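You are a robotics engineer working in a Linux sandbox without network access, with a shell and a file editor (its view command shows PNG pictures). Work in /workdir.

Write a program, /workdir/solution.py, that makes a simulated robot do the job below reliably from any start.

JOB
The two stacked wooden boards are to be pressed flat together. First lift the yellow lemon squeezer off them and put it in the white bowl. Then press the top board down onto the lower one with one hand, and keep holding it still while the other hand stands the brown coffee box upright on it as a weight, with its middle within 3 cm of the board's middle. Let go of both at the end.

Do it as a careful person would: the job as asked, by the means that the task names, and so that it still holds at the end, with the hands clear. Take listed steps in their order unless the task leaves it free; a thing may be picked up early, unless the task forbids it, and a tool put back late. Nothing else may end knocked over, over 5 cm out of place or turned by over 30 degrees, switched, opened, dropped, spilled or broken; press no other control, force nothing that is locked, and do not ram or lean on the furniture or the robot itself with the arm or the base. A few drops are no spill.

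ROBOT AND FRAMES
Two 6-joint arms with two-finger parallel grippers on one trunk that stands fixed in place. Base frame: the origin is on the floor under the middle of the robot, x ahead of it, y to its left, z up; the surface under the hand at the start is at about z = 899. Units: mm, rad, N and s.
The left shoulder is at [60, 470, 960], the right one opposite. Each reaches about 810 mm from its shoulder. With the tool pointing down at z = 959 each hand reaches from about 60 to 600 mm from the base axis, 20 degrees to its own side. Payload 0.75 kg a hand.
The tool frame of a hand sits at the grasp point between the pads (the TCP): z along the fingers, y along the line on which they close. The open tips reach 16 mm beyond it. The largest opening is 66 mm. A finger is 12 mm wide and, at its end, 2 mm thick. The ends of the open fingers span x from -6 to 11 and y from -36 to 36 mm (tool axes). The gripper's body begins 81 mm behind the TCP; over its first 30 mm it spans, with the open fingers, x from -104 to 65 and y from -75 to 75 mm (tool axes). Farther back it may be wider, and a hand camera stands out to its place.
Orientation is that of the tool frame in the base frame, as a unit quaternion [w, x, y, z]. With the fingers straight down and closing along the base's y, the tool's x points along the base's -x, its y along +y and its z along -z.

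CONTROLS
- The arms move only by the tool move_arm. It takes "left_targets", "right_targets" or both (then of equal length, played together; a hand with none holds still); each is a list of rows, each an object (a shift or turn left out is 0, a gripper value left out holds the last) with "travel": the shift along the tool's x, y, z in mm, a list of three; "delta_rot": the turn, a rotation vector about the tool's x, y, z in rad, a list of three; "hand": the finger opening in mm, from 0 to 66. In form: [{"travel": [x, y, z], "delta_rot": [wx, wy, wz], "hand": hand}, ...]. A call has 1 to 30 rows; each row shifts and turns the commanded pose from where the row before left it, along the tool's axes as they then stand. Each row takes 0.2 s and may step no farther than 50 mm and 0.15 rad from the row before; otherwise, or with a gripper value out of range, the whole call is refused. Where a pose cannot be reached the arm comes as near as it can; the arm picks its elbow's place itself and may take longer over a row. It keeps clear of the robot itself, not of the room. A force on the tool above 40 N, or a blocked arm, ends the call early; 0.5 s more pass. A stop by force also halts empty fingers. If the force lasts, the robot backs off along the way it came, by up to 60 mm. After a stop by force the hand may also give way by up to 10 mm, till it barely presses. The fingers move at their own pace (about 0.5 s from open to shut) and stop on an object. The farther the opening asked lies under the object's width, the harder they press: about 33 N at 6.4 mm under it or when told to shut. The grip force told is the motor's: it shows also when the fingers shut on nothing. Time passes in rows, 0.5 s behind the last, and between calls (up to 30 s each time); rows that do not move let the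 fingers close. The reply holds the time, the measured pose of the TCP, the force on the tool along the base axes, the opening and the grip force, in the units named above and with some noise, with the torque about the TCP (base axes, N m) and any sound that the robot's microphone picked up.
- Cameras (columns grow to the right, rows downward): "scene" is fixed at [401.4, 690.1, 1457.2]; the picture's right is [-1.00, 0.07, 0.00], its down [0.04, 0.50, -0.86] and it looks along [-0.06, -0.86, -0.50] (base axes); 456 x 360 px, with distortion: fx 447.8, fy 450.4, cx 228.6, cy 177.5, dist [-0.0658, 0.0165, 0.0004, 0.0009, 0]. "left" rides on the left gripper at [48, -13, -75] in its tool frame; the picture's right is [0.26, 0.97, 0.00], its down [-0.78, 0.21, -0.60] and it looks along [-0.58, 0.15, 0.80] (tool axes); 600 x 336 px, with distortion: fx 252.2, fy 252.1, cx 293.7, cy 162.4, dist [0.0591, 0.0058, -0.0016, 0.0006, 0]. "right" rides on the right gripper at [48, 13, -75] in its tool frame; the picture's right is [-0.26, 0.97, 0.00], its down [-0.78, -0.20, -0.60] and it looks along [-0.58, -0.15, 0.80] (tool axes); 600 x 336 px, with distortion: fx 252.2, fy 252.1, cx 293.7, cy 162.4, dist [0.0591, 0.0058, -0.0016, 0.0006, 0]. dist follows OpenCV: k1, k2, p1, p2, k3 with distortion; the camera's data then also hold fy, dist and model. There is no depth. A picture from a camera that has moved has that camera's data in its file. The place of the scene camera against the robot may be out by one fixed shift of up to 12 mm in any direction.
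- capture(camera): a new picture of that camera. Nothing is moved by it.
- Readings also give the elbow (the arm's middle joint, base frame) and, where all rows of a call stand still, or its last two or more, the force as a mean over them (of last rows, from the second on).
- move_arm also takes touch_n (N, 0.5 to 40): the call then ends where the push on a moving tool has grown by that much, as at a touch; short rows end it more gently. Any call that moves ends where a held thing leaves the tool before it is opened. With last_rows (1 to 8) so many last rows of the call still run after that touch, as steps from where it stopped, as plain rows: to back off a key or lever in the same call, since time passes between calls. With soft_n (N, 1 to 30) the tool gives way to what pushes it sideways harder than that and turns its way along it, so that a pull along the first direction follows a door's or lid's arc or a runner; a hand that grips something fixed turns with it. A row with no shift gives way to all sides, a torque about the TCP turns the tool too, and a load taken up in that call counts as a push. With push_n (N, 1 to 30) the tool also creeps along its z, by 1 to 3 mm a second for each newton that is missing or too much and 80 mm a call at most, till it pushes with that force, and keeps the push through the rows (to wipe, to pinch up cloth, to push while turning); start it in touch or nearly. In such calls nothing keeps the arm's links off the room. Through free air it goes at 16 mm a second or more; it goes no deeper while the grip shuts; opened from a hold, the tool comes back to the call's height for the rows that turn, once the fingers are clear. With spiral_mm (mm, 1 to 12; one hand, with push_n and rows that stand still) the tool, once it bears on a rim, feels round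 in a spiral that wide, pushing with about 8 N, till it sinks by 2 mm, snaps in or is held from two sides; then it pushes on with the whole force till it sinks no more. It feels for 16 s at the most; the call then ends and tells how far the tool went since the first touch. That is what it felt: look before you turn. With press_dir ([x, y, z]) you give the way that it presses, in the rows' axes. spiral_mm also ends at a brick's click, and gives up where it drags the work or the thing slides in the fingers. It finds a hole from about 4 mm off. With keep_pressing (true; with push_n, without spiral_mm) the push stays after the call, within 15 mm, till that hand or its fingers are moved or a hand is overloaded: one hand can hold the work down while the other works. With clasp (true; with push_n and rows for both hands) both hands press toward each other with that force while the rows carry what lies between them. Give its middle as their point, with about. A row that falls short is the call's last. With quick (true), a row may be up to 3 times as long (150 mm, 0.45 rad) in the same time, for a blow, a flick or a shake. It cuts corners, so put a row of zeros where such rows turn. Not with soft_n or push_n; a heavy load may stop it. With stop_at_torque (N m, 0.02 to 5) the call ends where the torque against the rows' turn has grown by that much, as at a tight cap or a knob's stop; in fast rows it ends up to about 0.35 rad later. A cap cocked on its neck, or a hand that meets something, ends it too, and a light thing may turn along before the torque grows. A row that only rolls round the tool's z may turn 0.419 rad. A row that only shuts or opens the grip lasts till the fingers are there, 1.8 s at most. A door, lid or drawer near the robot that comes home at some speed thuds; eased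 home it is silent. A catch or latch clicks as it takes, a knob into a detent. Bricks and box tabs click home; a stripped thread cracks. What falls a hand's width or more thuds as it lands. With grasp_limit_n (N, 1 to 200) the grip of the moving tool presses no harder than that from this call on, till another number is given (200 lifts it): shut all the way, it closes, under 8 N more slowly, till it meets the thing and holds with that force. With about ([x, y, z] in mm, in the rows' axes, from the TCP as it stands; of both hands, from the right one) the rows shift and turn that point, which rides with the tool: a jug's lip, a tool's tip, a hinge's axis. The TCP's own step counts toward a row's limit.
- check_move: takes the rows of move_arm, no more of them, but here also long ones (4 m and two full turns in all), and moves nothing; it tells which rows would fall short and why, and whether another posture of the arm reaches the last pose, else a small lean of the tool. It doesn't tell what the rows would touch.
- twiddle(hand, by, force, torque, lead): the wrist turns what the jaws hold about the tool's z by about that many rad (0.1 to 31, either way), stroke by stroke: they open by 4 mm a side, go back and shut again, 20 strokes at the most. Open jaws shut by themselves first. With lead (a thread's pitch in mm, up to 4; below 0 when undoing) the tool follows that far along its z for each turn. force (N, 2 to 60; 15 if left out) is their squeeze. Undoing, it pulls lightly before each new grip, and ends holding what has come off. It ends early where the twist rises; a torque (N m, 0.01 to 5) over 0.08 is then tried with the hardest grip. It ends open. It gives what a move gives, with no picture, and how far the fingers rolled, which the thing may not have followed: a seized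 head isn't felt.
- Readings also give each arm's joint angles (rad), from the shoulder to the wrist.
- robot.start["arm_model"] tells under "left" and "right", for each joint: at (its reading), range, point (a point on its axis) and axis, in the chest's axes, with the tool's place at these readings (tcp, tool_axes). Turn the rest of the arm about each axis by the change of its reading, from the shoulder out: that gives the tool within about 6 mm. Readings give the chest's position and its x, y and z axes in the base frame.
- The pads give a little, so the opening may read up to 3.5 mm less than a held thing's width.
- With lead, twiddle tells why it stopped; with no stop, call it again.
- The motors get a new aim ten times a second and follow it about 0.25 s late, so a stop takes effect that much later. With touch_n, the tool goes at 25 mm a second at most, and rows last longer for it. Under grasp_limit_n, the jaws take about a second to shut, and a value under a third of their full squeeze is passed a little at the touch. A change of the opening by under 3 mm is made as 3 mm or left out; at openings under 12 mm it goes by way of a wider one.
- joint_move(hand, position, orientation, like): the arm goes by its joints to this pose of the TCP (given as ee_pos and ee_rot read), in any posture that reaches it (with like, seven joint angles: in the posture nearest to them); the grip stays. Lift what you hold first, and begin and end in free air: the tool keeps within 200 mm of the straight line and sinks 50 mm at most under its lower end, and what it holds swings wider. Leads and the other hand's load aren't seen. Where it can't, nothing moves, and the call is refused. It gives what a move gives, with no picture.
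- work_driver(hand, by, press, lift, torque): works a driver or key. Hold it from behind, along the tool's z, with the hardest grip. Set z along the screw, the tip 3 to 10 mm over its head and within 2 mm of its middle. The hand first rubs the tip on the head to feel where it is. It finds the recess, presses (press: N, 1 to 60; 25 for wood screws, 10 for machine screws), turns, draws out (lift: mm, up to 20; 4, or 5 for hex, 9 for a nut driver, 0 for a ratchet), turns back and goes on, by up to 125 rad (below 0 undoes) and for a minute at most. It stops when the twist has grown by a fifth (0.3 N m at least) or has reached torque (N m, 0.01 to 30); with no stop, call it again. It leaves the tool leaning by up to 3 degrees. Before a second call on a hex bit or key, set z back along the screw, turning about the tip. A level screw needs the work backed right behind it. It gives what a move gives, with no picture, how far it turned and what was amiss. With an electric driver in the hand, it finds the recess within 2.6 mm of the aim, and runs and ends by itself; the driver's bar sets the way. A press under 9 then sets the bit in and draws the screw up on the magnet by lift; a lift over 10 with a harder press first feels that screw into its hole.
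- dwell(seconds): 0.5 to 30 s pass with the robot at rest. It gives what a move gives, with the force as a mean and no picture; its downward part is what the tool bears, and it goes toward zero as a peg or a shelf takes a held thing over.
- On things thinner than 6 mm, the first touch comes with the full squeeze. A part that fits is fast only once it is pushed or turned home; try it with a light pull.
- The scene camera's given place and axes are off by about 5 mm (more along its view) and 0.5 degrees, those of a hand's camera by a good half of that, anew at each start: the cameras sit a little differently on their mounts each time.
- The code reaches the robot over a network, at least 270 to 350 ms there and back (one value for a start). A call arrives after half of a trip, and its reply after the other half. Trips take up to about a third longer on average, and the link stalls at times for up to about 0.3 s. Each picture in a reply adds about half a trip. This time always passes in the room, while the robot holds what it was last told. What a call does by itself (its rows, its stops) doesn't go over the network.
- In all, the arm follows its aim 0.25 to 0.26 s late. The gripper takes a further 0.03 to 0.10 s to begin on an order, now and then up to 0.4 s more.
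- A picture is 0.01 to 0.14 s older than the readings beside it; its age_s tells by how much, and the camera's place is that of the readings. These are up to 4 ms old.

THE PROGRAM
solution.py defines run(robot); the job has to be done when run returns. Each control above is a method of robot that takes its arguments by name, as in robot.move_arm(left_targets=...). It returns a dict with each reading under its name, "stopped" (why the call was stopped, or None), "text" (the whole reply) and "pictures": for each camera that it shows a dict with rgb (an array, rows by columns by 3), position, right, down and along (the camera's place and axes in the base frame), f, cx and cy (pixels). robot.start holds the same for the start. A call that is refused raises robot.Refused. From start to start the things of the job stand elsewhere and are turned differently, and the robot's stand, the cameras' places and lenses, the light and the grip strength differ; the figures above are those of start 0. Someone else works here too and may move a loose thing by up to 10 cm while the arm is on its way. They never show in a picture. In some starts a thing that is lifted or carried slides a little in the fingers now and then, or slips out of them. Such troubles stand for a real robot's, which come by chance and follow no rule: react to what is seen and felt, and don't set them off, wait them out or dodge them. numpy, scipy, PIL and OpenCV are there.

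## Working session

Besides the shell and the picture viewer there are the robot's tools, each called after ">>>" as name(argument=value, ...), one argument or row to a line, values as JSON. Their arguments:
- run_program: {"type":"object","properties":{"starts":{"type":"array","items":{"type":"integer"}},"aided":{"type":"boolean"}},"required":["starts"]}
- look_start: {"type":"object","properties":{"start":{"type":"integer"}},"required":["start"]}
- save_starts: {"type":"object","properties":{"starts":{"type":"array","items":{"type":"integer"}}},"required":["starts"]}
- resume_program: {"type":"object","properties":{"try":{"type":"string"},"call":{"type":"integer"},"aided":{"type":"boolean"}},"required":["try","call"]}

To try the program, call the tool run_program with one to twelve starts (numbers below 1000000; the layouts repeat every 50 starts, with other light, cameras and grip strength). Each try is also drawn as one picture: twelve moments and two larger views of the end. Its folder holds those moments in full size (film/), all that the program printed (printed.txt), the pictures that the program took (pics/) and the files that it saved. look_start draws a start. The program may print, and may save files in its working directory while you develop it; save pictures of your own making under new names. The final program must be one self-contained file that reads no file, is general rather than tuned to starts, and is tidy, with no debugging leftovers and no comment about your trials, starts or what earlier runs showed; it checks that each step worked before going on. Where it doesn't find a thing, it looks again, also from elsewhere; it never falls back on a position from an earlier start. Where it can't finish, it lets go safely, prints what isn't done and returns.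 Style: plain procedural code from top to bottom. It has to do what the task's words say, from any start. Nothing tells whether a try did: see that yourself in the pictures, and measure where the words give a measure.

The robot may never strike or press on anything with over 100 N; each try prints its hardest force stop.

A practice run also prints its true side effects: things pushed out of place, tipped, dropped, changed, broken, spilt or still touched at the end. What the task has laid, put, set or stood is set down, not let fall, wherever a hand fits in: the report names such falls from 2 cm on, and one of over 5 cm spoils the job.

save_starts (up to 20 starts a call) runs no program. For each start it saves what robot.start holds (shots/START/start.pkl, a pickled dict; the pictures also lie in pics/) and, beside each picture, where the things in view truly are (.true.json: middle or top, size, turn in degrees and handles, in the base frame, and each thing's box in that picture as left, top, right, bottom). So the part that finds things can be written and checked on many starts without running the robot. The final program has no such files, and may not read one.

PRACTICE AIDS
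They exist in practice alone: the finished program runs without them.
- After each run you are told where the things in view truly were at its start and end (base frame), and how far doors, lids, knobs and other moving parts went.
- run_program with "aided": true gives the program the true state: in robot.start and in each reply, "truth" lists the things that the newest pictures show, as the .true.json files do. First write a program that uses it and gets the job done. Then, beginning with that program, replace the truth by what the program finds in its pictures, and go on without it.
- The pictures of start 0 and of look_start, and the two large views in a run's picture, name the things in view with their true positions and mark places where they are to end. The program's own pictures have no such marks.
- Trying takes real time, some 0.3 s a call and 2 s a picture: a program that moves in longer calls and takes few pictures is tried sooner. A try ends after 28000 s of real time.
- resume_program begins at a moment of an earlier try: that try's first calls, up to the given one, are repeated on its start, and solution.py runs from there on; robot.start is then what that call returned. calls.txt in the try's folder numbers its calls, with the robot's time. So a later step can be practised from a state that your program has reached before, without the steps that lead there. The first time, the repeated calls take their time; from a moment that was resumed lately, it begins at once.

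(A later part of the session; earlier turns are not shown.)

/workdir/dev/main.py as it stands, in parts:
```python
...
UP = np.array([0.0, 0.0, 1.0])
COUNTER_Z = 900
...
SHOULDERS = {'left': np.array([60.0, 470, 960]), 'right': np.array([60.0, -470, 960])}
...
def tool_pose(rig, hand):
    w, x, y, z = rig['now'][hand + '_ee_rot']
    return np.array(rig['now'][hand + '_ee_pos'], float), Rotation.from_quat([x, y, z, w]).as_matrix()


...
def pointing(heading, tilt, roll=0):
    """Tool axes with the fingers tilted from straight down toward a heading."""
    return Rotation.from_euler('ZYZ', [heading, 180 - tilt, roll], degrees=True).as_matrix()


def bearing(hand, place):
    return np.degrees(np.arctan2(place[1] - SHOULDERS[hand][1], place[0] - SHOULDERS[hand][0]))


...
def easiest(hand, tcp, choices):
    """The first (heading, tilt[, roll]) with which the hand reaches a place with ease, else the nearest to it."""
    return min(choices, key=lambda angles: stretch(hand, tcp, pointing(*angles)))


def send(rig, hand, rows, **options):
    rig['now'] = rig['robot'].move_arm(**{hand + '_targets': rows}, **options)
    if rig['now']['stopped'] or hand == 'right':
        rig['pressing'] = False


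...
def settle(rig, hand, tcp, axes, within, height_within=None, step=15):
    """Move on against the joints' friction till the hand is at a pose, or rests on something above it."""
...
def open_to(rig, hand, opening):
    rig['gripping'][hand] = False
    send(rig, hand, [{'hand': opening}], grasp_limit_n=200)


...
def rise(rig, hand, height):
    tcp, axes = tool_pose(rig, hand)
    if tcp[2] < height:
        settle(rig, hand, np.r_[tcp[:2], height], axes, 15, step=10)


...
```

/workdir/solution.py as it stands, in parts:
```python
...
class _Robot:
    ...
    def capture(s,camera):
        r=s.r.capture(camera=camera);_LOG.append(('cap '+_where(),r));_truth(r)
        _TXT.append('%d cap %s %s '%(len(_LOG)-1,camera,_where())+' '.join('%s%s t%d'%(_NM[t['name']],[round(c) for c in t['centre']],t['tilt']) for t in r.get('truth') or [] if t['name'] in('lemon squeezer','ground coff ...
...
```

```bash
cd /workdir && cut -c1-170 runs/008_start1/trace.txt
```

```text
0     find board at [433  -9 900] yaw 180 lean [-0.1 -0. ] seen 1.00 score 0.96 err [-7 -9  0]
0     find board at [440   2 898] yaw -1 lean [-0.9 -0.7] seen 0.63 score 0.73 err [ 0  2 -2]
0     find board at [439   3 897] yaw -1 lean [1.4 0.8] seen 0.73 score 0.80 err [-1  3 -3]
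0     find squeezer at [434 -13 918] yaw -10 lean [-0.  0.] seen 1.00 score 0.93 err [ -6 -13  -6]
0     find squeezer None
0     find squeezer at [439   7 917] yaw -14 lean [0.1 0.3] seen 0.46 score 0.64 err [-1  7 -7]
0     find bowl at [ 467 -190  901] yaw 2 lean [-0.2 -0.1] seen 0.75 score 0.84 err [-9 -6  1]
0     find bowl at [ 464 -183  898] yaw -5 lean [-0.3 -1.7] seen 1.00 score 0.94 err [-12   1  -2]
0     find bowl None
0     find box at [408 208 896] yaw 90 lean [-0.  0.] seen 1.00 score 0.88 err [ -5 -10  -4]
0     find box None
0     find box at [419 224 900] yaw 88 lean [0.9 0.7] seen 0.50 score 0.66 err [6 6 0]
1   mv l t5  [251, 328, 1149] F[7, -6, 7] w66.0   
2   mv r t7 seek:384<put_squeezer_in_bowl:457 [382, -222, 1130] F[12, 10, 8] w66.0   
3 cap right seek:385<put_squeezer_in_bowl:457 squeezer[440, 0, 942] t0 box[413, 218, 970] t0
3     find bowl at [ 472 -189  904] yaw -23 lean [ 0.8 -0.4] seen 0.96 score 0.96 err [-4 -5  4]
4   mv r t10 seek:384<put_squeezer_in_bowl:460 [351, -87, 1132] F[-12, -16, -14] w66.0   
5 cap right seek:385<put_squeezer_in_bowl:460 squeezer[440, 0, 942] t0 box[413, 218, 970] t0
5     find squeezer at [441  -1 922] yaw -16 lean [ 0.3 -0.4] seen 1.00 score 0.97 err [ 1 -1 -2]
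6   mv r t12 take_squeezer:415<put_squeezer_in_bowl:463 [351, -86, 1132] F[-12, -16, -13] w53.9   
7   mv r t15 close_in:399<take_squeezer:416 [416, -31, 1002] F[1, 1, 6] w53.9   
8 cap right close_in:400<take_squeezer:416 squeezer[482, -26, 942] t0 box[413, 218, 970] t0
8     follow squeezer at [481 -26 920] yaw -17 lean [ 0.2 -1.3] seen 0.81 score 0.78 shift [ 40.  -24.7  -1.9] err [-1  0 -4]
9   mv r t17 close_in:399<take_squeezer:416 [474, -33, 958] F[-17, -18, -5] w53.9   
10 cap right close_in:400<take_squeezer:416 squeezer[482, -26, 942] t0 box[413, 218, 970] t0
10     follow squeezer at [482 -25 921] yaw -17 lean [ 0.3 -0.6] seen 0.78 score 0.85 shift [1.  0.3 1.4] err [ 0  1 -3]
11   mv r t19 close_in:404<take_squeezer:416 [481, -25, 947] F[-9, -9, 1] w53.9   
12   mv r t21 take_squeezer:417<put_squeezer_in_bowl:463 [482, -25, 946] F[-7, -8, 0] w37.5   
13   mv r t24 rise:353<lower_into_bowl:428 [483, -24, 1020] F[-19, -21, -8] w37.5   
14   mv r t26 lower_into_bowl:434<put_squeezer_in_bowl:465 [478, -97, 1000] F[2, 3, 2] w9.9  STOP stopped in row 6 (right hand): the held thing left the tool; the command
15   mv r t28 lower_into_bowl:434<put_squeezer_in_bowl:465 [470, -187, 1009] F[16, 12, 3] w0.0   
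16   mv r t30 rise:353<put_squeezer_in_bowl:468 [470, -189, 1035] F[1, 1, -8] w0.0   
17   mv r t32 put_squeezer_in_bowl:469 [471, -188, 1037] F[9, 5, 0] w66.0   
18   mv r t34 seek:384<put_squeezer_in_bowl:457 [386, -229, 1137] F[2, 1, -7] w66.0   
19 cap right seek:385<put_squeezer_in_bowl:457 squeezer[484, -65, 942] t0 box[413, 218, 970] t0
19     find bowl at [ 472 -189  904] yaw -23 lean [ 0.7 -0.3] seen 0.83 score 0.88 err [-4 -5  4]
20   mv r t36 seek:384<put_squeezer_in_bowl:460 [389, -98, 1130] F[-13, -15, -10] w66.0   
21 cap right seek:385<put_squeezer_in_bowl:460 squeezer[484, -65, 942] t0 box[413, 218, 970] t0
21     find squeezer at [482 -66 922] yaw -18 lean [ 0.2 -0.6] seen 1.00 score 0.97 err [-2 -1 -2]
22   mv r t38 take_squeezer:415<put_squeezer_in_bowl:463 [390, -97, 1130] F[-12, -15, -12] w53.9   
23   mv r t41 close_in:399<take_squeezer:416 [451, -91, 1002] F[1, 1, 7] w53.9   
24 cap right close_in:400<take_squeezer:416 squeezer[484, -65, 942] t0 box[413, 218, 970] t0
24     follow squeezer at [483 -65 921] yaw -18 lean [ 0.2 -0.7] seen 0.80 score 0.87 shift [ 1.2  0.6 -1.4] err [-1  0 -3]
25   mv r t43 close_in:399<take_squeezer:416 [477, -74, 959] F[-16, -13, -1] w53.9   
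26   mv r t44 close_in:399<take_squeezer:416 [480, -70, 966] F[-14, -14, -4] w53.9   
27 cap right close_in:400<take_squeezer:416 squeezer[484, -65, 942] t0 box[413, 218, 970] t0
27     follow squeezer at [483 -65 921] yaw -17 lean [ 0.4 -0.4] seen 0.56 score 0.74 shift [0.1 0.4 0.2] err [-1  0 -3]
28   mv r t46 close_in:404<take_squeezer:416 [483, -65, 949] F[-8, -10, 0] w53.9   
29   mv r t49 take_squeezer:417<put_squeezer_in_bowl:463 [482, -63, 948] F[-5, -5, 1] w36.6   
30   mv r t51 rise:353<lower_into_bowl:428 [482, -64, 1012] F[-13, -12, -8] w36.6   
31   mv r t54 lower_into_bowl:434<put_squeezer_in_bowl:465 [474, -186, 1009] F[16, 11, 4] w36.6   
32   mv r t55 lower_into_bowl:434<put_squeezer_in_bowl:465 [472, -190, 1018] F[16, 11, 3] w36.6   
33 cap right lower_into_bowl:437<put_squeezer_in_bowl:465 squeezer[473, -189, 1011] t0 box[413, 218, 970] t0
33     follow bowl at [ 473 -184  900] yaw -23 lean [-0.7 -0.1] seen 0.17 score 0.38 shift [ 1.4  5.1 -4. ] err [-3  0  0]
34   mv r t58 lower_into_bowl:439<put_squeezer_in_bowl:465 [475, -185, 968] F[3, 0, 6] w36.6   
35   mv r t59 lower_into_bowl:439<put_squeezer_in_bowl:465 [474, -184, 949] F[2, 1, 6] w36.6   
36   mv r t63 lower_into_bowl:441<put_squeezer_in_bowl:465 [474, -184, 931] F[1, 1, 7] w36.6 push  
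37   mv r t64 lower_into_bowl:442<put_squeezer_in_bowl:465 [474, -184, 931] F[-5, -3, -3] w54.6   
38   mv r t67 rise:353<put_squeezer_in_bowl:468 [474, -183, 1015] F[1, 2, -7] w54.6   
39   mv r t69 rise:353<put_squeezer_in_bowl:468 [474, -184, 1041] F[6, 4, -4] w54.6   
40   mv r t70 put_squeezer_in_bowl:469 [474, -184, 1042] F[6, 4, -4] w66.0   
41   mv r t72 seek:384<put_squeezer_in_bowl:457 [386, -228, 1138] F[2, 0, -7] w66.0   
42 cap right seek:385<put_squeezer_in_bowl:457 squeezer[475, -183, 925] t0 box[413, 218, 970] t0
42     find bowl at [ 472 -190  905] yaw -22 lean [ 0.9 -0.3] seen 0.90 score 0.88 err [-4 -6  5]
43   mv r t75 seek:384<press_board:480 [316, -113, 1169] F[-10, -15, -14] w66.0   
44 cap right seek:385<press_board:480 squeezer[475, -183, 925] t0 box[413, 218, 970] t0
44     find board at [442   5 897] yaw 180 lean [-0.7 -0.3] seen 0.95 score 0.95 err [ 2  5 -3]
45   mv r t78 press_board:487 [326, -48, 1032] F[1, 2, 6] w66.0   
46 cap right press_board:488 squeezer[475, -183, 925] t0 box[413, 218, 970] t0
46     follow board at [439   3 897] yaw 180 lean [-0.1 -0.7] seen 0.55 score 0.72 shift [-3.4 -1.4 -0.3] err [-1  3 -3]
47   mv r t81 press_board:492 [326, -48, 1028] F[-2, -8, -1] w0.0   
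48   mv r t83 press_board:493 [350, -52, 956] F[0, 3, 7] w0.0   
49   mv r t87 press_board:494 [354, -50, 936] F[-2, 0, 19] w0.0 push  
50   mv l t90 seek:384<stand_box_on_board:559 [369, 134, 1152] F[-13, 14, -14] w66.0   
51 cap left seek:385<stand_box_on_board:559 squeezer[475, -183, 925] t0 box[413, 218, 970] t0
51     find board at [438   5 895] yaw -1 lean [1.5 0.8] seen 0.86 score 0.89 err [-3  4 -5]
52   mv l t93 seek:384<stand_box_on_board:562 [358, 272, 1147] F[13, -9, 10] w66.0   
53 cap left seek:385<stand_box_on_board:562 squeezer[475, -183, 925] t0 box[413, 218, 970] t0
53     find box at [414 220 895] yaw 89 lean [1.1 1.7] seen 1.00 score 0.93 err [ 1  2 -5]
54   mv l t96 close_in:399<take_box:507 [414, 326, 1070] F[1, -1, 5] w66.0   
55 cap left close_in:400<take_box:507 squeezer[475, -183, 925] t0 box[413, 218, 970] t0
55     follow box at [409 219 897] yaw 88 lean [-0.7  0.4] seen 0.60 score 0.72 shift [-5.6 -1.2  1.9] err [-4  1 -3]
56   mv l t99 close_in:399<take_box:507 [408, 264, 1044] F[-1, 2, 4] w66.0   
57 cap left close_in:400<take_box:507 squeezer[475, -183, 925] t0 box[413, 218, 970] t0
57     follow box at [411 219 898] yaw 88 lean [-0.9  0.4] seen 0.46 score 0.60 shift [ 2.6 -0.1  1.2] err [-2  1 -2]
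58   mv l t102 close_in:404<take_box:507 [414, 219, 1003] F[2, 1, 6] w66.0   
59   mv l t103 close_in:404<take_box:507 [412, 219, 1001] F[5, 0, 5] w66.0   
60   mv l t104 close_in:404<take_box:507 [412, 218, 998] F[9, -1, 1] w66.0   
61   mv l t105 close_in:404<take_box:507 [411, 219, 998] F[5, -2, -5] w66.0   
62   mv l t106 close_in:404<take_box:507 [409, 218, 999] F[5, -4, -7] w66.0   
63   mv l t108 close_in:404<take_box:507 [410, 218, 1003] F[6, -3, -4] w66.0   
64   mv l t110 take_box:508<stand_box_on_board:565 [411, 219, 1004] F[4, -3, -1] w48.7   
65   mv l t112 lower_onto_board:531<stand_box_on_board:567 [410, 219, 1047] F[1, -1, -11] w48.7   
66 cap left box_hang:519<lower_onto_board:534 squeezer[475, -183, 925] t0 box[411, 218, 1015] t1
66     follow box at [412 218 944] yaw -90 lean [-0.2 -0.4] seen 0.28 score 0.49 shift [ 1.3 -1.7  1.1] err [1 0 0]
67   mv l t114 lower_onto_board:531<stand_box_on_board:567 [418, 147, 1068] F[-13, 8, -7] w48.7   
68   mv l t116 lower_onto_board:531<stand_box_on_board:567 [422, 143, 1060] F[2, -1, 4] w48.7   
69 cap left box_hang:519<lower_onto_board:534 squeezer[475, -183, 925] t0 box[423, 140, 1027] t2
69     follow box at [423 141 955] yaw -89 lean [-0.6 -1.2] seen 0.28 score 0.50 shift [ 1.  -1.8 -0.3] err [ 0  1 -1]
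70   mv l t119 lower_onto_board:531<stand_box_on_board:567 [431, 70, 1050] F[-15, 11, -10] w48.7   
71 cap left box_hang:519<lower_onto_board:534 squeezer[475, -183, 925] t0 box[430, 65, 1018] t0
71     follow box at [432  67 946] yaw -90 lean [-0.3  0.2] seen 0.28 score 0.50 shift [ 1.1 -2.3  1.5] err [ 2  2 -2]
72   mv l t122 lower_onto_board:531<stand_box_on_board:567 [438, 6, 1052] F[-19, 16, -9] w48.7   
73 cap left box_hang:519<lower_onto_board:534 squeezer[475, -183, 925] t0 box[437, 1, 1021] t1
73     follow box at [439   4 948] yaw -90 lean [ 0.8 -1. ] seen 0.28 score 0.50 shift [ 0.8 -2.3  0.6] err [ 2  3 -2]
74   mv l t124 lower_onto_board:539<stand_box_on_board:567 [439, 4, 1040] F[3, -1, 5] w48.7   
75   mv l t128 lower_onto_board:542<stand_box_on_board:567 [440, 1, 1026] F[10, -7, 12] w48.7 push  
76   mv l t129 stand_box_on_board:569 [440, 2, 1023] F[-1, 2, 2] w65.7   
77   mv l t132 back_off:358<stand_box_on_board:570 [442, 77, 1080] F[15, -12, 3] w65.7   
78   mv l t134 back_off:358<stand_box_on_board:570 [438, 82, 1099] F[16, -11, 4] w65.7   
79   mv l t136 seek:384<stand_box_on_board:559 [362, 136, 1165] F[-10, 11, -14] w65.7   
80 cap left seek:385<stand_box_on_board:559 squeezer[475, -183, 925] t0 box[441, -3, 994] t0
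80     find board at [437   5 895] yaw -1 lean [1.8 0.3] seen 0.64 score 0.75 err [-5  3 -5]
80     find box at [440   5 918] yaw 90 lean [0.5 0.9] seen 1.00 score 0.89 err [-1  8 -6]
81   mv r t139 rise:353<let_go:580 [352, -52, 966] F[1, 1, -9] w0.0   
82   mv r t141 rise:353<let_go:580 [356, -49, 1009] F[1, 3, -7] w0.0   
83   mv r t144 back_off:358<let_go:582 [284, -62, 1093] F[1, 2, -8] w0.0   
```

```bash
cd /workdir && ls runs/008_start0 && cat runs/008_start0/printed.txt | head -30 && cut -c1-170 runs/008_start3/trace.txt | sed -n '13,200p'
```

```text
calls.txt
film
film.png
fits.pkl
log.pkl
pics
printed.txt
solution.py
trace.txt
1   mv l t5  [253, 327, 1149] F[10, -8, 10] w66.0   
2   mv r t7 seek:384<put_squeezer_in_bowl:457 [385, -160, 1133] F[16, 17, 13] w66.0   
3 cap right seek:385<put_squeezer_in_bowl:457 squeezer[490, 50, 942] t0 box[440, 270, 970] t0
3     find bowl at [ 468 -119  903] yaw 10 lean [ 0.8 -1.7] seen 1.00 score 0.97 err [-8  3  3]
4   mv r t10 seek:384<put_squeezer_in_bowl:460 [382, -44, 1116] F[1, 0, 5] w66.0   
5 cap right seek:385<put_squeezer_in_bowl:460 squeezer[490, 50, 942] t0 box[440, 270, 970] t0
5     find squeezer at [486  55 923] yaw 3 lean [ 0.3 -1.5] seen 1.00 score 0.95 err [-4  5 -1]
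6   mv r t12 take_squeezer:415<put_squeezer_in_bowl:463 [383, -44, 1115] F[2, 1, 7] w53.9   
7   mv r t15 close_in:399<take_squeezer:416 [449, 13, 982] F[2, 3, 6] w53.9   
8 cap right close_in:400<take_squeezer:416 squeezer[490, 50, 942] t0 box[440, 270, 970] t0
8     follow squeezer at [487  55 923] yaw 2 lean [-0.7 -2. ] seen 0.88 score 0.84 shift [ 0.9 -0.6  0.2] err [-3  5 -1]
9   mv r t17 close_in:399<take_squeezer:416 [479, 47, 961] F[-17, -20, -4] w53.9   
10   mv r t18 close_in:399<take_squeezer:416 [483, 47, 966] F[-15, -18, -3] w53.9   
11 cap right close_in:400<take_squeezer:416 squeezer[490, 50, 942] t0 box[440, 270, 970] t0
11     follow squeezer at [488  54 922] yaw 2 lean [-0.3 -2.2] seen 0.62 score 0.70 shift [ 1.1 -0.6 -0.8] err [-2  4 -2]
12   mv r t20 close_in:404<take_squeezer:416 [486, 54, 949] F[-16, -19, -1] w53.9   
13   mv r t21 close_in:404<take_squeezer:416 [488, 55, 948] F[-17, -20, -1] w53.9   
14   mv r t24 take_squeezer:417<put_squeezer_in_bowl:463 [489, 56, 949] F[-19, -21, 0] w36.0   
15   mv r t27 rise:353<lower_into_bowl:428 [490, 54, 1019] F[-13, -16, -8] w10.8  STOP stopped in row 8 (right hand): the held thing left the tool; the commanded pose is 
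16   mv r t30 lower_into_bowl:434<put_squeezer_in_bowl:465 [470, -117, 1009] F[15, 13, 1] w0.0   
17   mv r t32 rise:353<put_squeezer_in_bowl:468 [468, -120, 1033] F[1, 0, -9] w0.0   
18   mv r t34 put_squeezer_in_bowl:469 [467, -120, 1038] F[2, 1, -6] w65.7   
19   mv r t36 seek:384<put_squeezer_in_bowl:457 [388, -170, 1144] F[0, -2, -9] w65.7   
20 cap right seek:385<put_squeezer_in_bowl:457 squeezer[487, 60, 942] t0 box[440, 270, 970] t0
20     find bowl at [ 469 -120  903] yaw 12 lean [ 0.8 -1.7] seen 1.00 score 0.97 err [-7  2  3]
21   mv r t38 seek:384<put_squeezer_in_bowl:460 [384, -49, 1113] F[-4, -6, 1] w65.7   
22 cap right seek:385<put_squeezer_in_bowl:460 squeezer[487, 60, 942] t0 box[440, 270, 970] t0
22     find squeezer at [483  66 923] yaw -15 lean [ 0.3 -1.5] seen 1.00 score 0.96 err [-4  6 -1]
23   mv r t40 take_squeezer:415<put_squeezer_in_bowl:463 [385, -48, 1112] F[-4, -7, 0] w53.9   
24   mv r t44 close_in:399<take_squeezer:416 [448, 24, 985] F[0, 1, 6] w53.9   
25 cap right close_in:400<take_squeezer:416 squeezer[487, 60, 942] t0 box[440, 270, 970] t0
25     follow squeezer at [484  65 923] yaw -15 lean [-0.3 -2.4] seen 0.95 score 0.87 shift [ 0.7 -1.1  0.3] err [-3  5 -1]
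26   mv r t46 close_in:399<take_squeezer:416 [476, 56, 961] F[-17, -21, -4] w53.9   
27 cap right close_in:400<take_squeezer:416 squeezer[487, 60, 942] t0 box[440, 270, 970] t0
27     follow squeezer at [485  64 922] yaw -16 lean [-0.4 -1.8] seen 0.80 score 0.79 shift [ 1.1 -0.1 -0.7] err [-2  4 -2]
28   mv r t48 close_in:404<take_squeezer:416 [484, 64, 948] F[-18, -22, -3] w53.9   
29   mv r t50 take_squeezer:417<put_squeezer_in_bowl:463 [486, 65, 948] F[1, 3, 5] w37.2   
30   mv r t53 rise:353<lower_into_bowl:428 [485, 64, 1019] F[-21, -24, -8] w35.3   
31   mv r t57 lower_into_bowl:434<put_squeezer_in_bowl:465 [470, -118, 1000] F[13, 11, 0] w34.1   
32   mv r t59 lower_into_bowl:434<put_squeezer_in_bowl:465 [467, -120, 1014] F[6, 5, -6] w34.1   
33 cap right lower_into_bowl:437<put_squeezer_in_bowl:465 squeezer[465, -127, 1005] t14 box[440, 270, 970] t0
33     follow bowl at [ 476 -120  901] yaw 11 lean [-0.4 -0.3] seen 0.13 score 0.27 shift [ 7.3  0.7 -2.4] err [0 2 1]
34   mv r t62 lower_into_bowl:439<put_squeezer_in_bowl:465 [478, -120, 974] F[1, 2, 6] w34.1   
35   mv r t63 lower_into_bowl:439<put_squeezer_in_bowl:465 [476, -121, 949] F[2, 2, 6] w34.1   
36   mv r t67 lower_into_bowl:441<put_squeezer_in_bowl:465 [477, -121, 940] F[1, 1, 9] w33.8 push  
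37   mv r t68 lower_into_bowl:442<put_squeezer_in_bowl:465 [476, -121, 937] F[-5, -3, 2] w53.9   
38   mv r t71 rise:353<put_squeezer_in_bowl:468 [478, -121, 1014] F[-1, -1, -9] w53.9   
39   mv r t73 rise:353<put_squeezer_in_bowl:468 [476, -122, 1041] F[6, 5, -4] w53.9   
40   mv r t74 put_squeezer_in_bowl:469 [476, -122, 1042] F[6, 4, -4] w66.0   
41   mv r t76 seek:384<put_squeezer_in_bowl:457 [387, -171, 1143] F[0, -1, -8] w66.0   
42 cap right seek:385<put_squeezer_in_bowl:457 squeezer[476, -123, 925] t0 box[440, 270, 970] t0
42     find bowl at [ 469 -121  903] yaw -8 lean [ 0.7 -1.8] seen 1.00 score 0.88 err [-8  2  3]
43   mv r t79 seek:384<press_board:480 [349, -75, 1148] F[1, -1, 3] w66.0   
44 cap right seek:385<press_board:480 squeezer[476, -123, 925] t0 box[440, 270, 970] t0
44     find board at [485  58 899] yaw 182 lean [-0.2 -1.6] seen 0.92 score 0.91 err [-5  8 -1]
45   mv r t82 press_board:487 [370, 2, 1033] F[0, 2, 6] w66.0   
46 cap right press_board:488 squeezer[476, -123, 925] t0 box[440, 270, 970] t0
46     follow board at [484  59 900] yaw 182 lean [-0.6 -1.4] seen 0.55 score 0.70 shift [-0.9  0.3  0.4] err [-6  9  0]
47   mv r t85 press_board:492 [370, 2, 1031] F[3, 2, 6] w0.0   
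48   mv r t87 press_board:493 [399, 0, 957] F[1, 4, 6] w0.0   
49   mv r t91 press_board:494 [403, 3, 936] F[0, 8, 18] w0.0 push  
50   mv l t94 seek:384<stand_box_on_board:559 [401, 186, 1152] F[-15, 12, -15] w66.0   
51 cap left seek:385<stand_box_on_board:559 squeezer[476, -123, 925] t0 box[440, 270, 970] t0
51     find board at [488  49 897] yaw 178 lean [ 1.7 -0.7] seen 0.85 score 0.90 err [-6 -4 -3]
52   mv l t97 seek:384<stand_box_on_board:562 [378, 349, 1148] F[15, -5, 11] w66.0   
53 cap left seek:385<stand_box_on_board:562 squeezer[476, -123, 925] t0 box[440, 270, 970] t0
53     find box at [439 268 895] yaw 87 lean [1.3 0.2] seen 1.00 score 0.94 err [-1 -2 -5]
54   mv l t100 close_in:399<take_box:507 [439, 372, 1070] F[0, -1, 4] w66.0   
55 cap left close_in:400<take_box:507 squeezer[476, -123, 925] t0 box[440, 270, 970] t0
55     follow box at [434 271 894] yaw 86 lean [ 1.  -1.2] seen 0.52 score 0.70 shift [-4.3  2.9 -0.8] err [-6  1 -6]
56   mv l t103 close_in:399<take_box:507 [436, 316, 1042] F[2, 1, 7] w66.0   
57 cap left close_in:400<take_box:507 squeezer[476, -123, 925] t0 box[440, 270, 970] t0
57     follow box at [438 269 895] yaw 88 lean [ 0.7 -1.5] seen 0.43 score 0.54 shift [ 3.4 -1.2  0.5] err [-2 -1 -5]
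58   mv l t106 close_in:404<take_box:507 [437, 269, 1000] F[3, 2, 6] w66.0   
59   mv l t108 take_box:508<stand_box_on_board:565 [438, 269, 999] F[-4, 1, 2] w49.3   
60   mv l t110 lower_onto_board:531<stand_box_on_board:567 [438, 269, 1035] F[0, 1, -11] w49.0   
61   mv l t112 lower_onto_board:531<stand_box_on_board:567 [437, 268, 1054] F[1, -1, -12] w49.0   
62 cap left box_hang:519<lower_onto_board:534 squeezer[476, -123, 925] t0 box[437, 269, 1010] t1
62     follow box at [437 268 936] yaw -94 lean [ 0.5 -1.3] seen 0.22 score 0.45 shift [  0.4  -0.9 -12.6] err [ 0 -1 -4]
63   mv l t114 rise:353<lower_onto_board:536 [437, 268, 1074] F[2, -1, -12] w49.0   
64   mv l t116 lower_onto_board:531<stand_box_on_board:567 [450, 194, 1087] F[-16, 7, -9] w49.0   
65   mv l t118 lower_onto_board:531<stand_box_on_board:567 [457, 190, 1070] F[-10, 3, -4] w49.0   
66 cap left box_hang:519<lower_onto_board:534 squeezer[476, -123, 925] t0 box[457, 189, 1017] t3
66     follow box at [459 189 944] yaw -91 lean [-0.6 -0.2] seen 0.25 score 0.48 shift [ 2.2 -1.4 -8.2] err [ 2  0 -1]
67   mv l t120 rise:353<lower_onto_board:536 [458, 190, 1078] F[-17, 6, -9] w49.0   
68   mv l t122 lower_onto_board:531<stand_box_on_board:567 [473, 116, 1079] F[-19, 11, -9] w49.0   
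69 cap left box_hang:519<lower_onto_board:534 squeezer[476, -123, 925] t0 box[472, 115, 1027] t3
69     follow box at [475 115 953] yaw -90 lean [-0.9  0.3] seen 0.25 score 0.47 shift [ 2.  -0.9 -0.2] err [ 3  0 -2]
70   mv l t125 lower_onto_board:531<stand_box_on_board:567 [489, 49, 1077] F[-25, 16, -12] w49.0   
71 cap left box_hang:519<lower_onto_board:534 squeezer[476, -123, 925] t0 box[488, 48, 1018] t3
71     follow box at [490  48 944] yaw -89 lean [-0.8 -0.4] seen 0.24 score 0.48 shift [ 1.8 -0.2 -6.6] err [ 2  0 -2]
72   mv l t127 lower_onto_board:539<stand_box_on_board:567 [490, 48, 1066] F[4, -3, 3] w49.0   
73   mv l t131 lower_onto_board:542<stand_box_on_board:567 [489, 44, 1052] F[-2, 0, 0] w49.0 push  
74   mv l t132 stand_box_on_board:569 [489, 45, 1050] F[5, -4, 3] w66.0   
75   mv l t135 back_off:358<stand_box_on_board:570 [492, 123, 1108] F[0, -2, -9] w66.0   
76   mv l t136 back_off:358<stand_box_on_board:570 [488, 124, 1128] F[3, -2, -6] w66.0   
77   mv l t138 seek:384<stand_box_on_board:559 [406, 173, 1154] F[2, -1, -8] w66.0   
78 cap left seek:385<stand_box_on_board:559 squeezer[476, -123, 925] t0 box[486, 45, 994] t0
78     find board at [486  50 898] yaw 178 lean [ 1.8 -1.5] seen 0.63 score 0.75 err [-10  -5  -2]
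78     find box at [482  44 920] yaw 90 lean [ 1.  -0.6] seen 1.00 score 0.95 err [-4 -1 -4]
79   mv r t142 rise:353<let_go:580 [402, 1, 960] F[-4, -6, -7] w0.0   
80   mv r t144 rise:353<let_go:580 [406, 4, 1003] F[1, 1, -8] w0.0   
81   mv r t147 back_off:358<let_go:582 [333, -9, 1086] F[0, 1, -9] w0.0   
```

```bash
cd /workdir && grep -n "STOP" runs/00[5-8]*/trace.txt runs/005*/printed.txt | cut -c1-220; cut -c1-170 runs/008_start4/trace.txt | sed -n '13,70p'
```

```text
runs/008_start0/trace.txt:31:15   mv r t25 rise:353<lower_into_bowl:428 [439, 53, 1014] F[-4, -6, -3] w9.5  STOP stopped in row 8 (right hand): the held thing left the tool; the commanded pose is now the 
runs/008_start1/trace.txt:30:14   mv r t26 lower_into_bowl:434<put_squeezer_in_bowl:465 [478, -97, 1000] F[2, 3, 2] w9.9  STOP stopped in row 6 (right hand): the held thing left the tool; the commanded pose is now the 
runs/008_start3/trace.txt:31:15   mv r t27 rise:353<lower_into_bowl:428 [490, 54, 1019] F[-13, -16, -8] w10.8  STOP stopped in row 8 (right hand): the held thing left the tool; the commanded pose is now the 
1   mv l t4  [252, 326, 1150] F[8, -8, 8] w66.0   
2   mv r t6 seek:384<put_squeezer_in_bowl:457 [348, -190, 1133] F[14, 15, 12] w66.0   
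3 cap right seek:385<put_squeezer_in_bowl:457 squeezer[440, 50, 942] t0 box[491, 190, 970] t0
3     find bowl at [ 435 -154  904] yaw -18 lean [ 2.4 -0.7] seen 1.00 score 0.93 err [-7 -4  4]
4   mv r t9 seek:384<put_squeezer_in_bowl:460 [344, -44, 1108] F[-11, -17, -11] w66.0   
5 cap right seek:385<put_squeezer_in_bowl:460 squeezer[440, 50, 942] t0 box[491, 190, 970] t0
5     find squeezer at [436  52 925] yaw -19 lean [ 1.4 -0.4] seen 1.00 score 0.96 err [-4  2  1]
6   mv r t11 take_squeezer:415<put_squeezer_in_bowl:463 [344, -42, 1109] F[-11, -18, -12] w54.0   
7   mv r t14 close_in:399<take_squeezer:416 [404, 14, 995] F[-2, -1, 3] w54.0   
8 cap right close_in:400<take_squeezer:416 squeezer[440, 50, 942] t0 box[491, 190, 970] t0
8     follow squeezer at [437  52 925] yaw -18 lean [ 1.8 -0.2] seen 0.87 score 0.88 shift [0.9 0.1 0.2] err [-3  2  1]
9   mv r t16 close_in:399<take_squeezer:416 [430, 44, 966] F[-18, -23, -6] w54.0   
10 cap right close_in:400<take_squeezer:416 squeezer[440, 50, 942] t0 box[491, 190, 970] t0
10     follow squeezer at [437  53 925] yaw -17 lean [ 2.  -0.2] seen 0.75 score 0.81 shift [-0.2  0.9 -0.2] err [-3  3  1]
11   mv r t18 close_in:404<take_squeezer:416 [439, 54, 952] F[-19, -25, -6] w54.0   
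12   mv r t19 close_in:404<take_squeezer:416 [440, 54, 952] F[-8, -10, 0] w54.0   
13   mv r t20 close_in:404<take_squeezer:416 [440, 54, 951] F[16, 21, 12] w53.9   
14   mv r t22 close_in:404<take_squeezer:416 [439, 54, 951] F[18, 24, 10] w53.7   
15   mv r t23 close_in:404<take_squeezer:416 [437, 52, 951] F[19, 23, 10] w53.7   
16   mv r t25 take_squeezer:417<put_squeezer_in_bowl:463 [434, 52, 951] F[4, 6, 3] w37.8   
17   mv r t27 rise:353<lower_into_bowl:428 [433, 52, 1019] F[-20, -29, -11] w37.8   
18   mv r t30 lower_into_bowl:434<put_squeezer_in_bowl:465 [436, -148, 1003] F[16, 14, 2] w37.8   
19   mv r t32 lower_into_bowl:434<put_squeezer_in_bowl:465 [434, -155, 1016] F[12, 12, 1] w37.8   
20 cap right lower_into_bowl:437<put_squeezer_in_bowl:465 squeezer[435, -160, 1009] t9 box[491, 190, 970] t0
20     follow bowl at [ 438 -147  896] yaw -17 lean [-0.7 -0.3] seen 0.13 score 0.31 shift [ 3.2  6.1 -8.2] err [-4  3 -4]
21   mv r t35 lower_into_bowl:439<put_squeezer_in_bowl:465 [439, -150, 964] F[3, 1, 6] w37.8   
22   mv r t36 lower_into_bowl:439<put_squeezer_in_bowl:465 [438, -149, 944] F[2, 2, 6] w37.8   
23   mv r t40 lower_into_bowl:441<put_squeezer_in_bowl:465 [438, -148, 935] F[1, 0, 9] w37.6 push  
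24   mv r t42 lower_into_bowl:442<put_squeezer_in_bowl:465 [439, -148, 935] F[6, 4, 3] w53.5   
25   mv r t45 rise:353<put_squeezer_in_bowl:468 [439, -147, 1011] F[-1, -1, -9] w53.5   
26   mv r t46 rise:353<put_squeezer_in_bowl:468 [438, -148, 1041] F[-2, 0, -10] w53.5   
27   mv r t48 put_squeezer_in_bowl:469 [437, -148, 1045] F[10, 9, 1] w65.5   
28   mv r t50 seek:384<put_squeezer_in_bowl:457 [353, -201, 1136] F[0, -2, -9] w65.5   
29 cap right seek:385<put_squeezer_in_bowl:457 squeezer[441, -150, 925] t0 box[491, 190, 970] t0
29     find bowl at [ 435 -154  904] yaw 6 lean [ 2.4 -0.8] seen 1.00 score 0.85 err [-7 -4  4]
30   mv r t52 seek:384<press_board:480 [307, -76, 1152] F[-8, -15, -11] w65.5   
31 cap right seek:385<press_board:480 squeezer[441, -150, 925] t0 box[491, 190, 970] t0
31     find board at [439  52 899] yaw 179 lean [1.6 0.1] seen 0.85 score 0.90 err [-1  2 -1]
32   mv r t56 press_board:487 [327, 1, 1035] F[1, 5, 7] w65.5   
33 cap right press_board:488 squeezer[441, -150, 925] t0 box[491, 190, 970] t0
33     follow board at [435  55 897] yaw 179 lean [ 1.9 -0.1] seen 0.47 score 0.67 shift [-3.3  3.4 -2.5] err [-5  5 -3]
34   mv r t58 press_board:492 [327, 1, 1034] F[-1, -3, 3] w0.0   
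35   mv r t60 press_board:493 [346, 2, 952] F[1, 6, 6] w0.0   
36   mv r t64 press_board:494 [349, 5, 937] F[-1, 3, 19] w0.0 push  
37   mv l t67 seek:384<stand_box_on_board:559 [369, 169, 1162] F[-15, 14, -17] w66.0   
38 cap left seek:385<stand_box_on_board:559 squeezer[441, -150, 925] t0 box[491, 190, 970] t0
38     find board at [438  51 897] yaw 178 lean [1.3 1. ] seen 0.67 score 0.80 err [-3  0 -3]
39   mv l t69 seek:384<stand_box_on_board:562 [433, 254, 1144] F[18, -9, 14] w66.0   
40 cap left seek:385<stand_box_on_board:562 squeezer[441, -150, 925] t0 box[491, 190, 970] t0
40     find box at [491 191 896] yaw 88 lean [0.4 1.6] seen 1.00 score 0.95 err [ 0  1 -4]
41   mv l t73 close_in:399<take_box:507 [494, 293, 1074] F[4, -1, 4] w66.0   
42 cap left close_in:400<take_box:507 squeezer[441, -150, 925] t0 box[491, 190, 970] t0
42     follow box at [488 191 900] yaw 88 lean [-0.7 -0.3] seen 0.55 score 0.69 shift [-2.5 -0.   3.6] err [-3  1  0]
43   mv l t75 close_in:399<take_box:507 [486, 235, 1047] F[1, 1, 6] w66.0   
44   mv l t76 close_in:399<take_box:507 [486, 233, 1042] F[-17, 6, -4] w66.0   
45 cap left close_in:400<take_box:507 squeezer[441, -150, 925] t0 box[491, 190, 970] t0
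45     follow box at [491 190 899] yaw 89 lean [-1.3  0. ] seen 0.44 score 0.61 shift [ 2.6 -0.7 -0.2] err [ 0  0 -1]
46   mv l t79 close_in:404<take_box:507 [496, 191, 1007] F[2, 1, 7] w66.0   
```

```bash
cd /workdir && cat > dev/exp_press.py <<'EOF'

def run(robot):
    rig = {'robot': robot, 'now': robot.start, 'mounts': {}, 'tints': {}, 'places': {},
           'gripping': {'left': False, 'right': False}, 'pressing': False}
    def boards():
        r=robot.capture(camera='scene')
        b=sorted([t for t in r['truth'] if t['name']=='wooden board'],key=lambda t:-t['centre'][2])
        return np.array([[*t['centre'][:2],t['turn'] if 'turn' in t else t['yaw']] for t in b])
    settle(rig, 'left', SHOULDERS['left'] + [190, -140, 190], pointing(-50, 5), 30, step=25)
    open_to(rig, 'right', 0)
    for lean,force in ((0,15),(8,15),(14,15),(20,15),(8,11),(14,11)):
        b0=boards()
        tips=np.array([b0[0,0]-76,b0[0,1]-55,924])
        axes = pointing(*easiest('right', tips, [(heading, 40, -90) for heading in range(8, 45, 4)]))
        touch = tips - 16 * axes[:, 2] + 3 * UP
        settle(rig, 'right', touch + [-30, 0, 90], axes, 15, step=25)
        settle(rig, 'right', touch + 15 * UP, axes, 4, 6)
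        p0=tool_pose(rig,'right')[0]
        way=pointing(bearing('right',tips),-lean)[:,2]
        send(rig,'right',[{}]*18,push_n=force,press_dir=(tool_pose(rig,'right')[1].T@way).tolist(),keep_pressing=True)
        p1=tool_pose(rig,'right')[0];F=rig['now']['right_wrist_force']
        b1=boards()
        rig['now']=robot.dwell(seconds=20)
        p2=tool_pose(rig,'right')[0];F2=rig['now']['right_wrist_force']
        b2=boards()
        rise(rig,'right',COUNTER_Z+110)
        b3=boards()
        print(lean,force,'tcp',(p1-p0).round(1),(p2-p1).round(1),'F',np.round(F),np.round(F2),'top',(b1-b0)[0].round(1),(b2-b1)[0].round(1),(b3-b2)[0].round(1),'low',(b1-b0)[-1].round(1))
EOF
python3 - <<'EOF'
import pickle
L=pickle.load(open('/workdir/runs/008_start0/log.pkl','rb'))
for t in L[0][1]['truth']:
    if 'board' in t['name']: print(t)
EOF
cat dev/main.py dev/exp_press.py > solution.py
```

```text
{'name': 'wooden board', 'centre': [440.0, 50.0, 918.0], 'size': [200.0, 160.0, 12.0], 'yaw': 180.0, 'tilt': 0, 'foot_top_z': [912.0, 924.0]}
{'name': 'wooden board', 'centre': [440.0, 50.0, 906.0], 'size': [200.0, 160.0, 12.0], 'yaw': 180.0, 'tilt': 0, 'foot_top_z': [900.0, 912.0]}
```

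>>> run_program(
  starts=[0,3,7],
  aided=true,
)

```text
start 0: the program ran to its end; ended at 221 s after 68 calls; force stops 0; side effects: none; picture: runs/009_start0/film.png
truly, at the start (base frame, mm): lemon squeezer middle [440.0, 50.0, 942.0], turned 90.0 degrees; cereal bowl middle [397.0, -131.0, 930.0], turned 2.0 degrees; wooden board middle [440.0, 50.0, 918.0], turned 180.0 degrees; ground coffee box middle [315.0, 234.0, 970.0], turned 90.0 degrees; wooden board middle [440.0, 50.0, 906.0], turned 180.0 degrees; kitchen timer dial middle [388.0, -280.0, 932.0], turned to 0.0 degrees (shut 0.0, open 327.0); kitchen timer middle [388.0, -280.0, 912.0], turned -90.0 degrees; bread roll middle [468.0, 380.0, 923.0]; red mug middle [650.0, -179.0, 946.0], turned -85.0 degrees; dinner plate middle [688.0, 200.0, 912.0], turned -93.0 degrees; cloth drawer middle [512.0, 205.0, 737.0], slid to -0.0 (shut 0.0, open 408.0); egg middle [361.0, 560.0, 924.0], turned -121.0 degrees
truly, at the end (base frame, mm): lemon squeezer middle [440.0, 44.0, 942.0], turned 93.0 degrees; cereal bowl middle [397.0, -131.0, 930.0], turned 2.0 degrees; wooden board middle [439.0, 44.0, 918.0], turned -177.0 degrees; ground coffee box middle [315.0, 234.0, 970.0], turned 90.0 degrees; wooden board middle [436.0, 43.0, 906.0], turned -178.0 degrees; kitchen timer dial middle [388.0, -280.0, 932.0], turned to 0.0 degrees (shut 0.0, open 327.0); kitchen timer middle [388.0, -280.0, 912.0], turned -90.0 degrees; bread roll middle [468.0, 380.0, 923.0]; red mug middle [650.0, -179.0, 946.0], turned -85.0 degrees; egg middle [361.0, 560.0, 924.0], turned -121.0 degrees; small egg tray middle [358.0, 580.0, 911.0], turned -90.0 degrees; egg middle [362.0, 607.0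, 924.0], turned -154.0 degrees; cloth drawer middle [512.0, 205.0, 737.0], slid to -0.0 (shut 0.0, open 408.0); dinner plate middle [688.0, 200.0, 912.0], turned -93.0 degrees
truly, parts that move: kitchen timer dial turns from 0 (shut) to 327 (open) degrees: 0 at the start, 0 to 0 on the way, 0 at the end; cloth drawer slides from 0 (shut) to 408 (open) mm: -0 at the start, -0 to -0 on the way, -0 at the end
0 15 tcp [  3.3   1.9 -15.2] [ 1.   0.8 -0.2] F [-2.  4. 18.] [-1. -1. 19.] top [   3.    3. -360.] [2. 1. 0.] [-2. -2.  1.] low [   3.    2. -360.]
8 15 tcp [  1.7   0.8 -13.6] [ 1.   0.  -0.1] F [ 1. 10. 21.] [ 0.  2. 18.] top [2. 2. 0.] [1. 0. 0.] [-2. -3.  0.] low [2. 1. 0.]
14 15 tcp [  0.2  -3.  -13.4] [ 0.4 -0.1 -0.1] F [ 2. 10. 20.] [ 1.  4. 18.] top [1. 2. 0.] [1. 0. 1.] [-4. -4.  0.] low [1. 1. 0.]
20 15 tcp [ -1.5  -4.1 -12.7] [ 0.3 -1.2 -0.1] F [ 4. 13. 20.] [ 1.  6. 19.] top [1. 0. 0.] [ 0. -1.  0.] [-4. -3.  0.] low [0. 0. 0.]
8 11 tcp [  1.7  -1.1 -12.8] [0.5 0.1 0. ] F [ 2.  9. 16.] [ 1.  3. 15.] top [2. 1. 1.] [0. 0. 0.] [-1. -1.  0.] low [1. 1. 0.]
14 11 tcp [  0.1  -2.  -14.4] [ 0.8 -0.1  0.1] F [ 1.  9. 16.] [ 1.  4. 16.] top [1. 1. 0.] [0. 0. 0.] [-2. -2.  0.] low [0. 0. 0.]

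start 3: the program ran to its end; ended at 228 s after 68 calls; force stops 0; side effects: none; picture: runs/009_start3/film.png
truly, at the start (base frame, mm): lemon squeezer middle [490.0, 50.0, 942.0], turned 90.0 degrees; cereal bowl middle [476.0, -122.0, 930.0], turned -91.0 degrees; wooden board middle [490.0, 50.0, 918.0], turned 180.0 degrees; ground coffee box middle [440.0, 270.0, 970.0], turned 90.0 degrees; kitchen timer dial middle [438.0, -280.0, 932.0], turned to 0.0 degrees (shut 0.0, open 327.0); kitchen timer middle [438.0, -280.0, 912.0], turned -90.0 degrees; wooden board middle [490.0, 50.0, 906.0], turned 180.0 degrees; bread roll middle [518.0, 380.0, 923.0]
truly, at the end (base frame, mm): lemon squeezer middle [487.0, 41.0, 942.0], turned 91.0 degrees; cereal bowl middle [534.0, -204.0, 930.0], turned -89.0 degrees; wooden board middle [486.0, 41.0, 918.0], turned -179.0 degrees; ground coffee box middle [440.0, 270.0, 970.0], turned 90.0 degrees; wooden board middle [484.0, 41.0, 906.0], turned -179.0 degrees; kitchen timer dial middle [438.0, -280.0, 932.0], turned to 0.0 degrees (shut 0.0, open 327.0); kitchen timer middle [438.0, -280.0, 912.0], turned -90.0 degrees; red mug middle [700.0, -179.0, 946.0], turned -85.0 degrees; bread roll middle [518.0, 380.0, 923.0]; small egg tray middle [408.0, 580.0, 911.0], turned -90.0 degrees; cloth drawer middle [562.0, 205.0, 737.0], slid to -0.0 (shut 0.0, open 408.0); egg middle [412.0, 607.0, 924.0], turned -154.0 degrees; dinner plate middle [738.0, 200.0, 912.0], turned -93.0 degrees; dishwasher start button middle [340.0, 500.0, 771.0], slid to -0.0 (shut 0.0, open 2.0)
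truly, parts that move: kitchen timer dial turns from 0 (shut) to 327 (open) degrees: 0 at the start, 0 to 0 on the way, 0 at the end; dishwasher start button slides from 0 (shut) to 2 (open) mm: -0 at the start, -0 to -0 on the way, -0 at the end; cloth drawer slides from 0 (shut) to 408 (open) mm: -0 at the start, -0 to -0 on the way, -0 at the end
0 15 tcp [  4.3   5.3 -13.7] [ 0.8  0.8 -0.1] F [ 0.  5. 19.] [ 0.  0. 18.] top [   3.    3. -360.] [1. 2. 0.] [-1. -2.  0.] low [   3.    3. -360.]
8 15 tcp [  1.2  -0.8 -17.8] [1.1 0.4 0.1] F [ 3. 10. 18.] [ 1.  5. 19.] top [2. 2. 0.] [1. 1. 0.] [-2. -3.  0.] low [2. 2. 0.]
14 15 tcp [ -0.9  -4.1 -18.6] [ 0.2 -0.4 -0.1] F [ 3. 11. 20.] [ 2.  8. 20.] top [1. 1. 0.] [0. 0. 1.] [-3. -4. -1.] low [0. 1. 0.]
20 15 tcp [ -2.7  -5.5 -17.5] [-0.3 -1.6 -0.2] F [ 6. 14. 20.] [ 3.  9. 21.] top [0. 0. 1.] [-1. -2.  0.] [-3. -4.  0.] low [0. 0. 0.]
8 11 tcp [  0.9  -1.7 -18. ] [ 0.7  0.  -0.1] F [ 4. 12. 18.] [-0.  4. 15.] top [1. 2. 0.] [1. 0. 0.] [-2. -3.  0.] low [1. 1. 1.]
14 11 tcp [ -0.9  -4.1 -18.5] [ 0.2 -0.3  0. ] F [ 3. 12. 16.] [ 2.  3. 15.] top [1. 1. 0.] [0. 0. 0.] [-3. -3.  0.] low [1. 1. 0.]

start 7: the program ran to its end; ended at 217 s after 68 calls; force stops 0; side effects: none; picture: runs/009_start7/film.png
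truly, at the start (base frame, mm): lemon squeezer middle [440.0, -50.0, 942.0], turned 90.0 degrees; cereal bowl middle [451.0, -242.0, 930.0], turned 167.0 degrees; wooden board middle [440.0, -50.0, 918.0], turned 180.0 degrees; ground coffee box middle [359.0, 89.0, 970.0], turned 90.0 degrees; wooden board middle [440.0, -50.0, 906.0], turned 180.0 degrees; kitchen timer dial middle [388.0, -380.0, 932.0], turned to 0.0 degrees (shut 0.0, open 327.0); kitchen timer middle [388.0, -380.0, 912.0], turned -90.0 degrees; bread roll middle [468.0, 280.0, 923.0]; red mug middle [650.0, -279.0, 946.0], turned -85.0 degrees; egg middle [361.0, 460.0, 924.0], turned -121.0 degrees; cloth drawer middle [512.0, 105.0, 737.0], slid to -0.0 (shut 0.0, open 408.0)
truly, at the end (base frame, mm): lemon squeezer middle [445.0, -49.0, 942.0], turned 91.0 degrees; cereal bowl middle [451.0, -242.0, 930.0], turned 167.0 degrees; wooden board middle [445.0, -49.0, 918.0], turned -179.0 degrees; ground coffee box middle [359.0, 89.0, 970.0], turned 90.0 degrees; wooden board middle [441.0, -50.0, 906.0], turned -180.0 degrees; kitchen timer dial middle [388.0, -380.0, 932.0], turned to 0.0 degrees (shut 0.0, open 327.0); kitchen timer middle [388.0, -380.0, 912.0], turned -90.0 degrees; egg middle [361.0, 460.0, 924.0], turned -121.0 degrees; small egg tray middle [358.0, 480.0, 911.0], turned -90.0 degrees; egg middle [362.0, 507.0, 924.0], turned -154.0 degrees; bread roll middle [468.0, 280.0, 923.0]; red mug middle [650.0, -279.0, 946.0], turned -85.0 degrees; cloth drawer middle [512.0, 105.0, 737.0], slid to -0.0 (shut 0.0, open 408.0); dishwasher start button middle [290.0, 400.0, 771.0], slid to -0.0 (shut 0.0, open 2.0); dinner plate middle [688.0, 100.0, 912.0], turned -93.0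 degrees
truly, parts that move: kitchen timer dial turns from 0 (shut) to 327 (open) degrees: 0 at the start, 0 to 0 on the way, 0 at the end; cloth drawer slides from 0 (shut) to 408 (open) mm: -0 at the start, -0 to -0 on the way, -0 at the end; dishwasher start button slides from 0 (shut) to 2 (open) mm: -0 at the start, -0 to -0 on the way, -0 at the end
0 15 tcp [  3.5   2.9 -12.5] [ 1.3  0.8 -0.2] F [-2.  1. 19.] [-1.  1. 20.] top [   1.    1. -360.] [1. 1. 0.] [ 0. -1.  0.] low [   0.    0. -360.]
8 15 tcp [  1.7   0.1 -14.6] [ 0.4  0.2 -0.2] F [ 1.  6. 18.] [ 1.  5. 21.] top [1. 1. 0.] [0. 0. 0.] [0. 0. 0.] low [0. 1. 0.]
14 15 tcp [ -0.1  -1.7 -13.4] [ 0.5 -0.2 -0.1] F [ 0.  8. 20.] [ 0.  1. 21.] top [1. 1. 0.] [0. 0. 1.] [-1. -1.  0.] low [0. 0. 0.]
20 15 tcp [ -2.  -4. -14.] [ 0.1 -0.8 -0.2] F [ 2. 10. 22.] [ 1.  5. 20.] top [1. 0. 0.] [0. 0. 0.] [ 0. -1.  0.] low [0. 0. 0.]
8 11 tcp [  1.   -0.7 -13.9] [ 0.6  0.  -0.1] F [ 0.  6. 16.] [ 0.  1. 16.] top [0. 1. 0.] [1. 0. 0.] [-1. -1.  0.] low [0. 1. 0.]
14 11 tcp [  0.3  -1.6 -14. ] [ 0.2 -0.4 -0.1] F [-1.  5. 17.] [ 1.  4. 16.] top [1. 1. 0.] [ 0. -1.  0.] [0. 0. 0.] low [0. 1. 0.]
```

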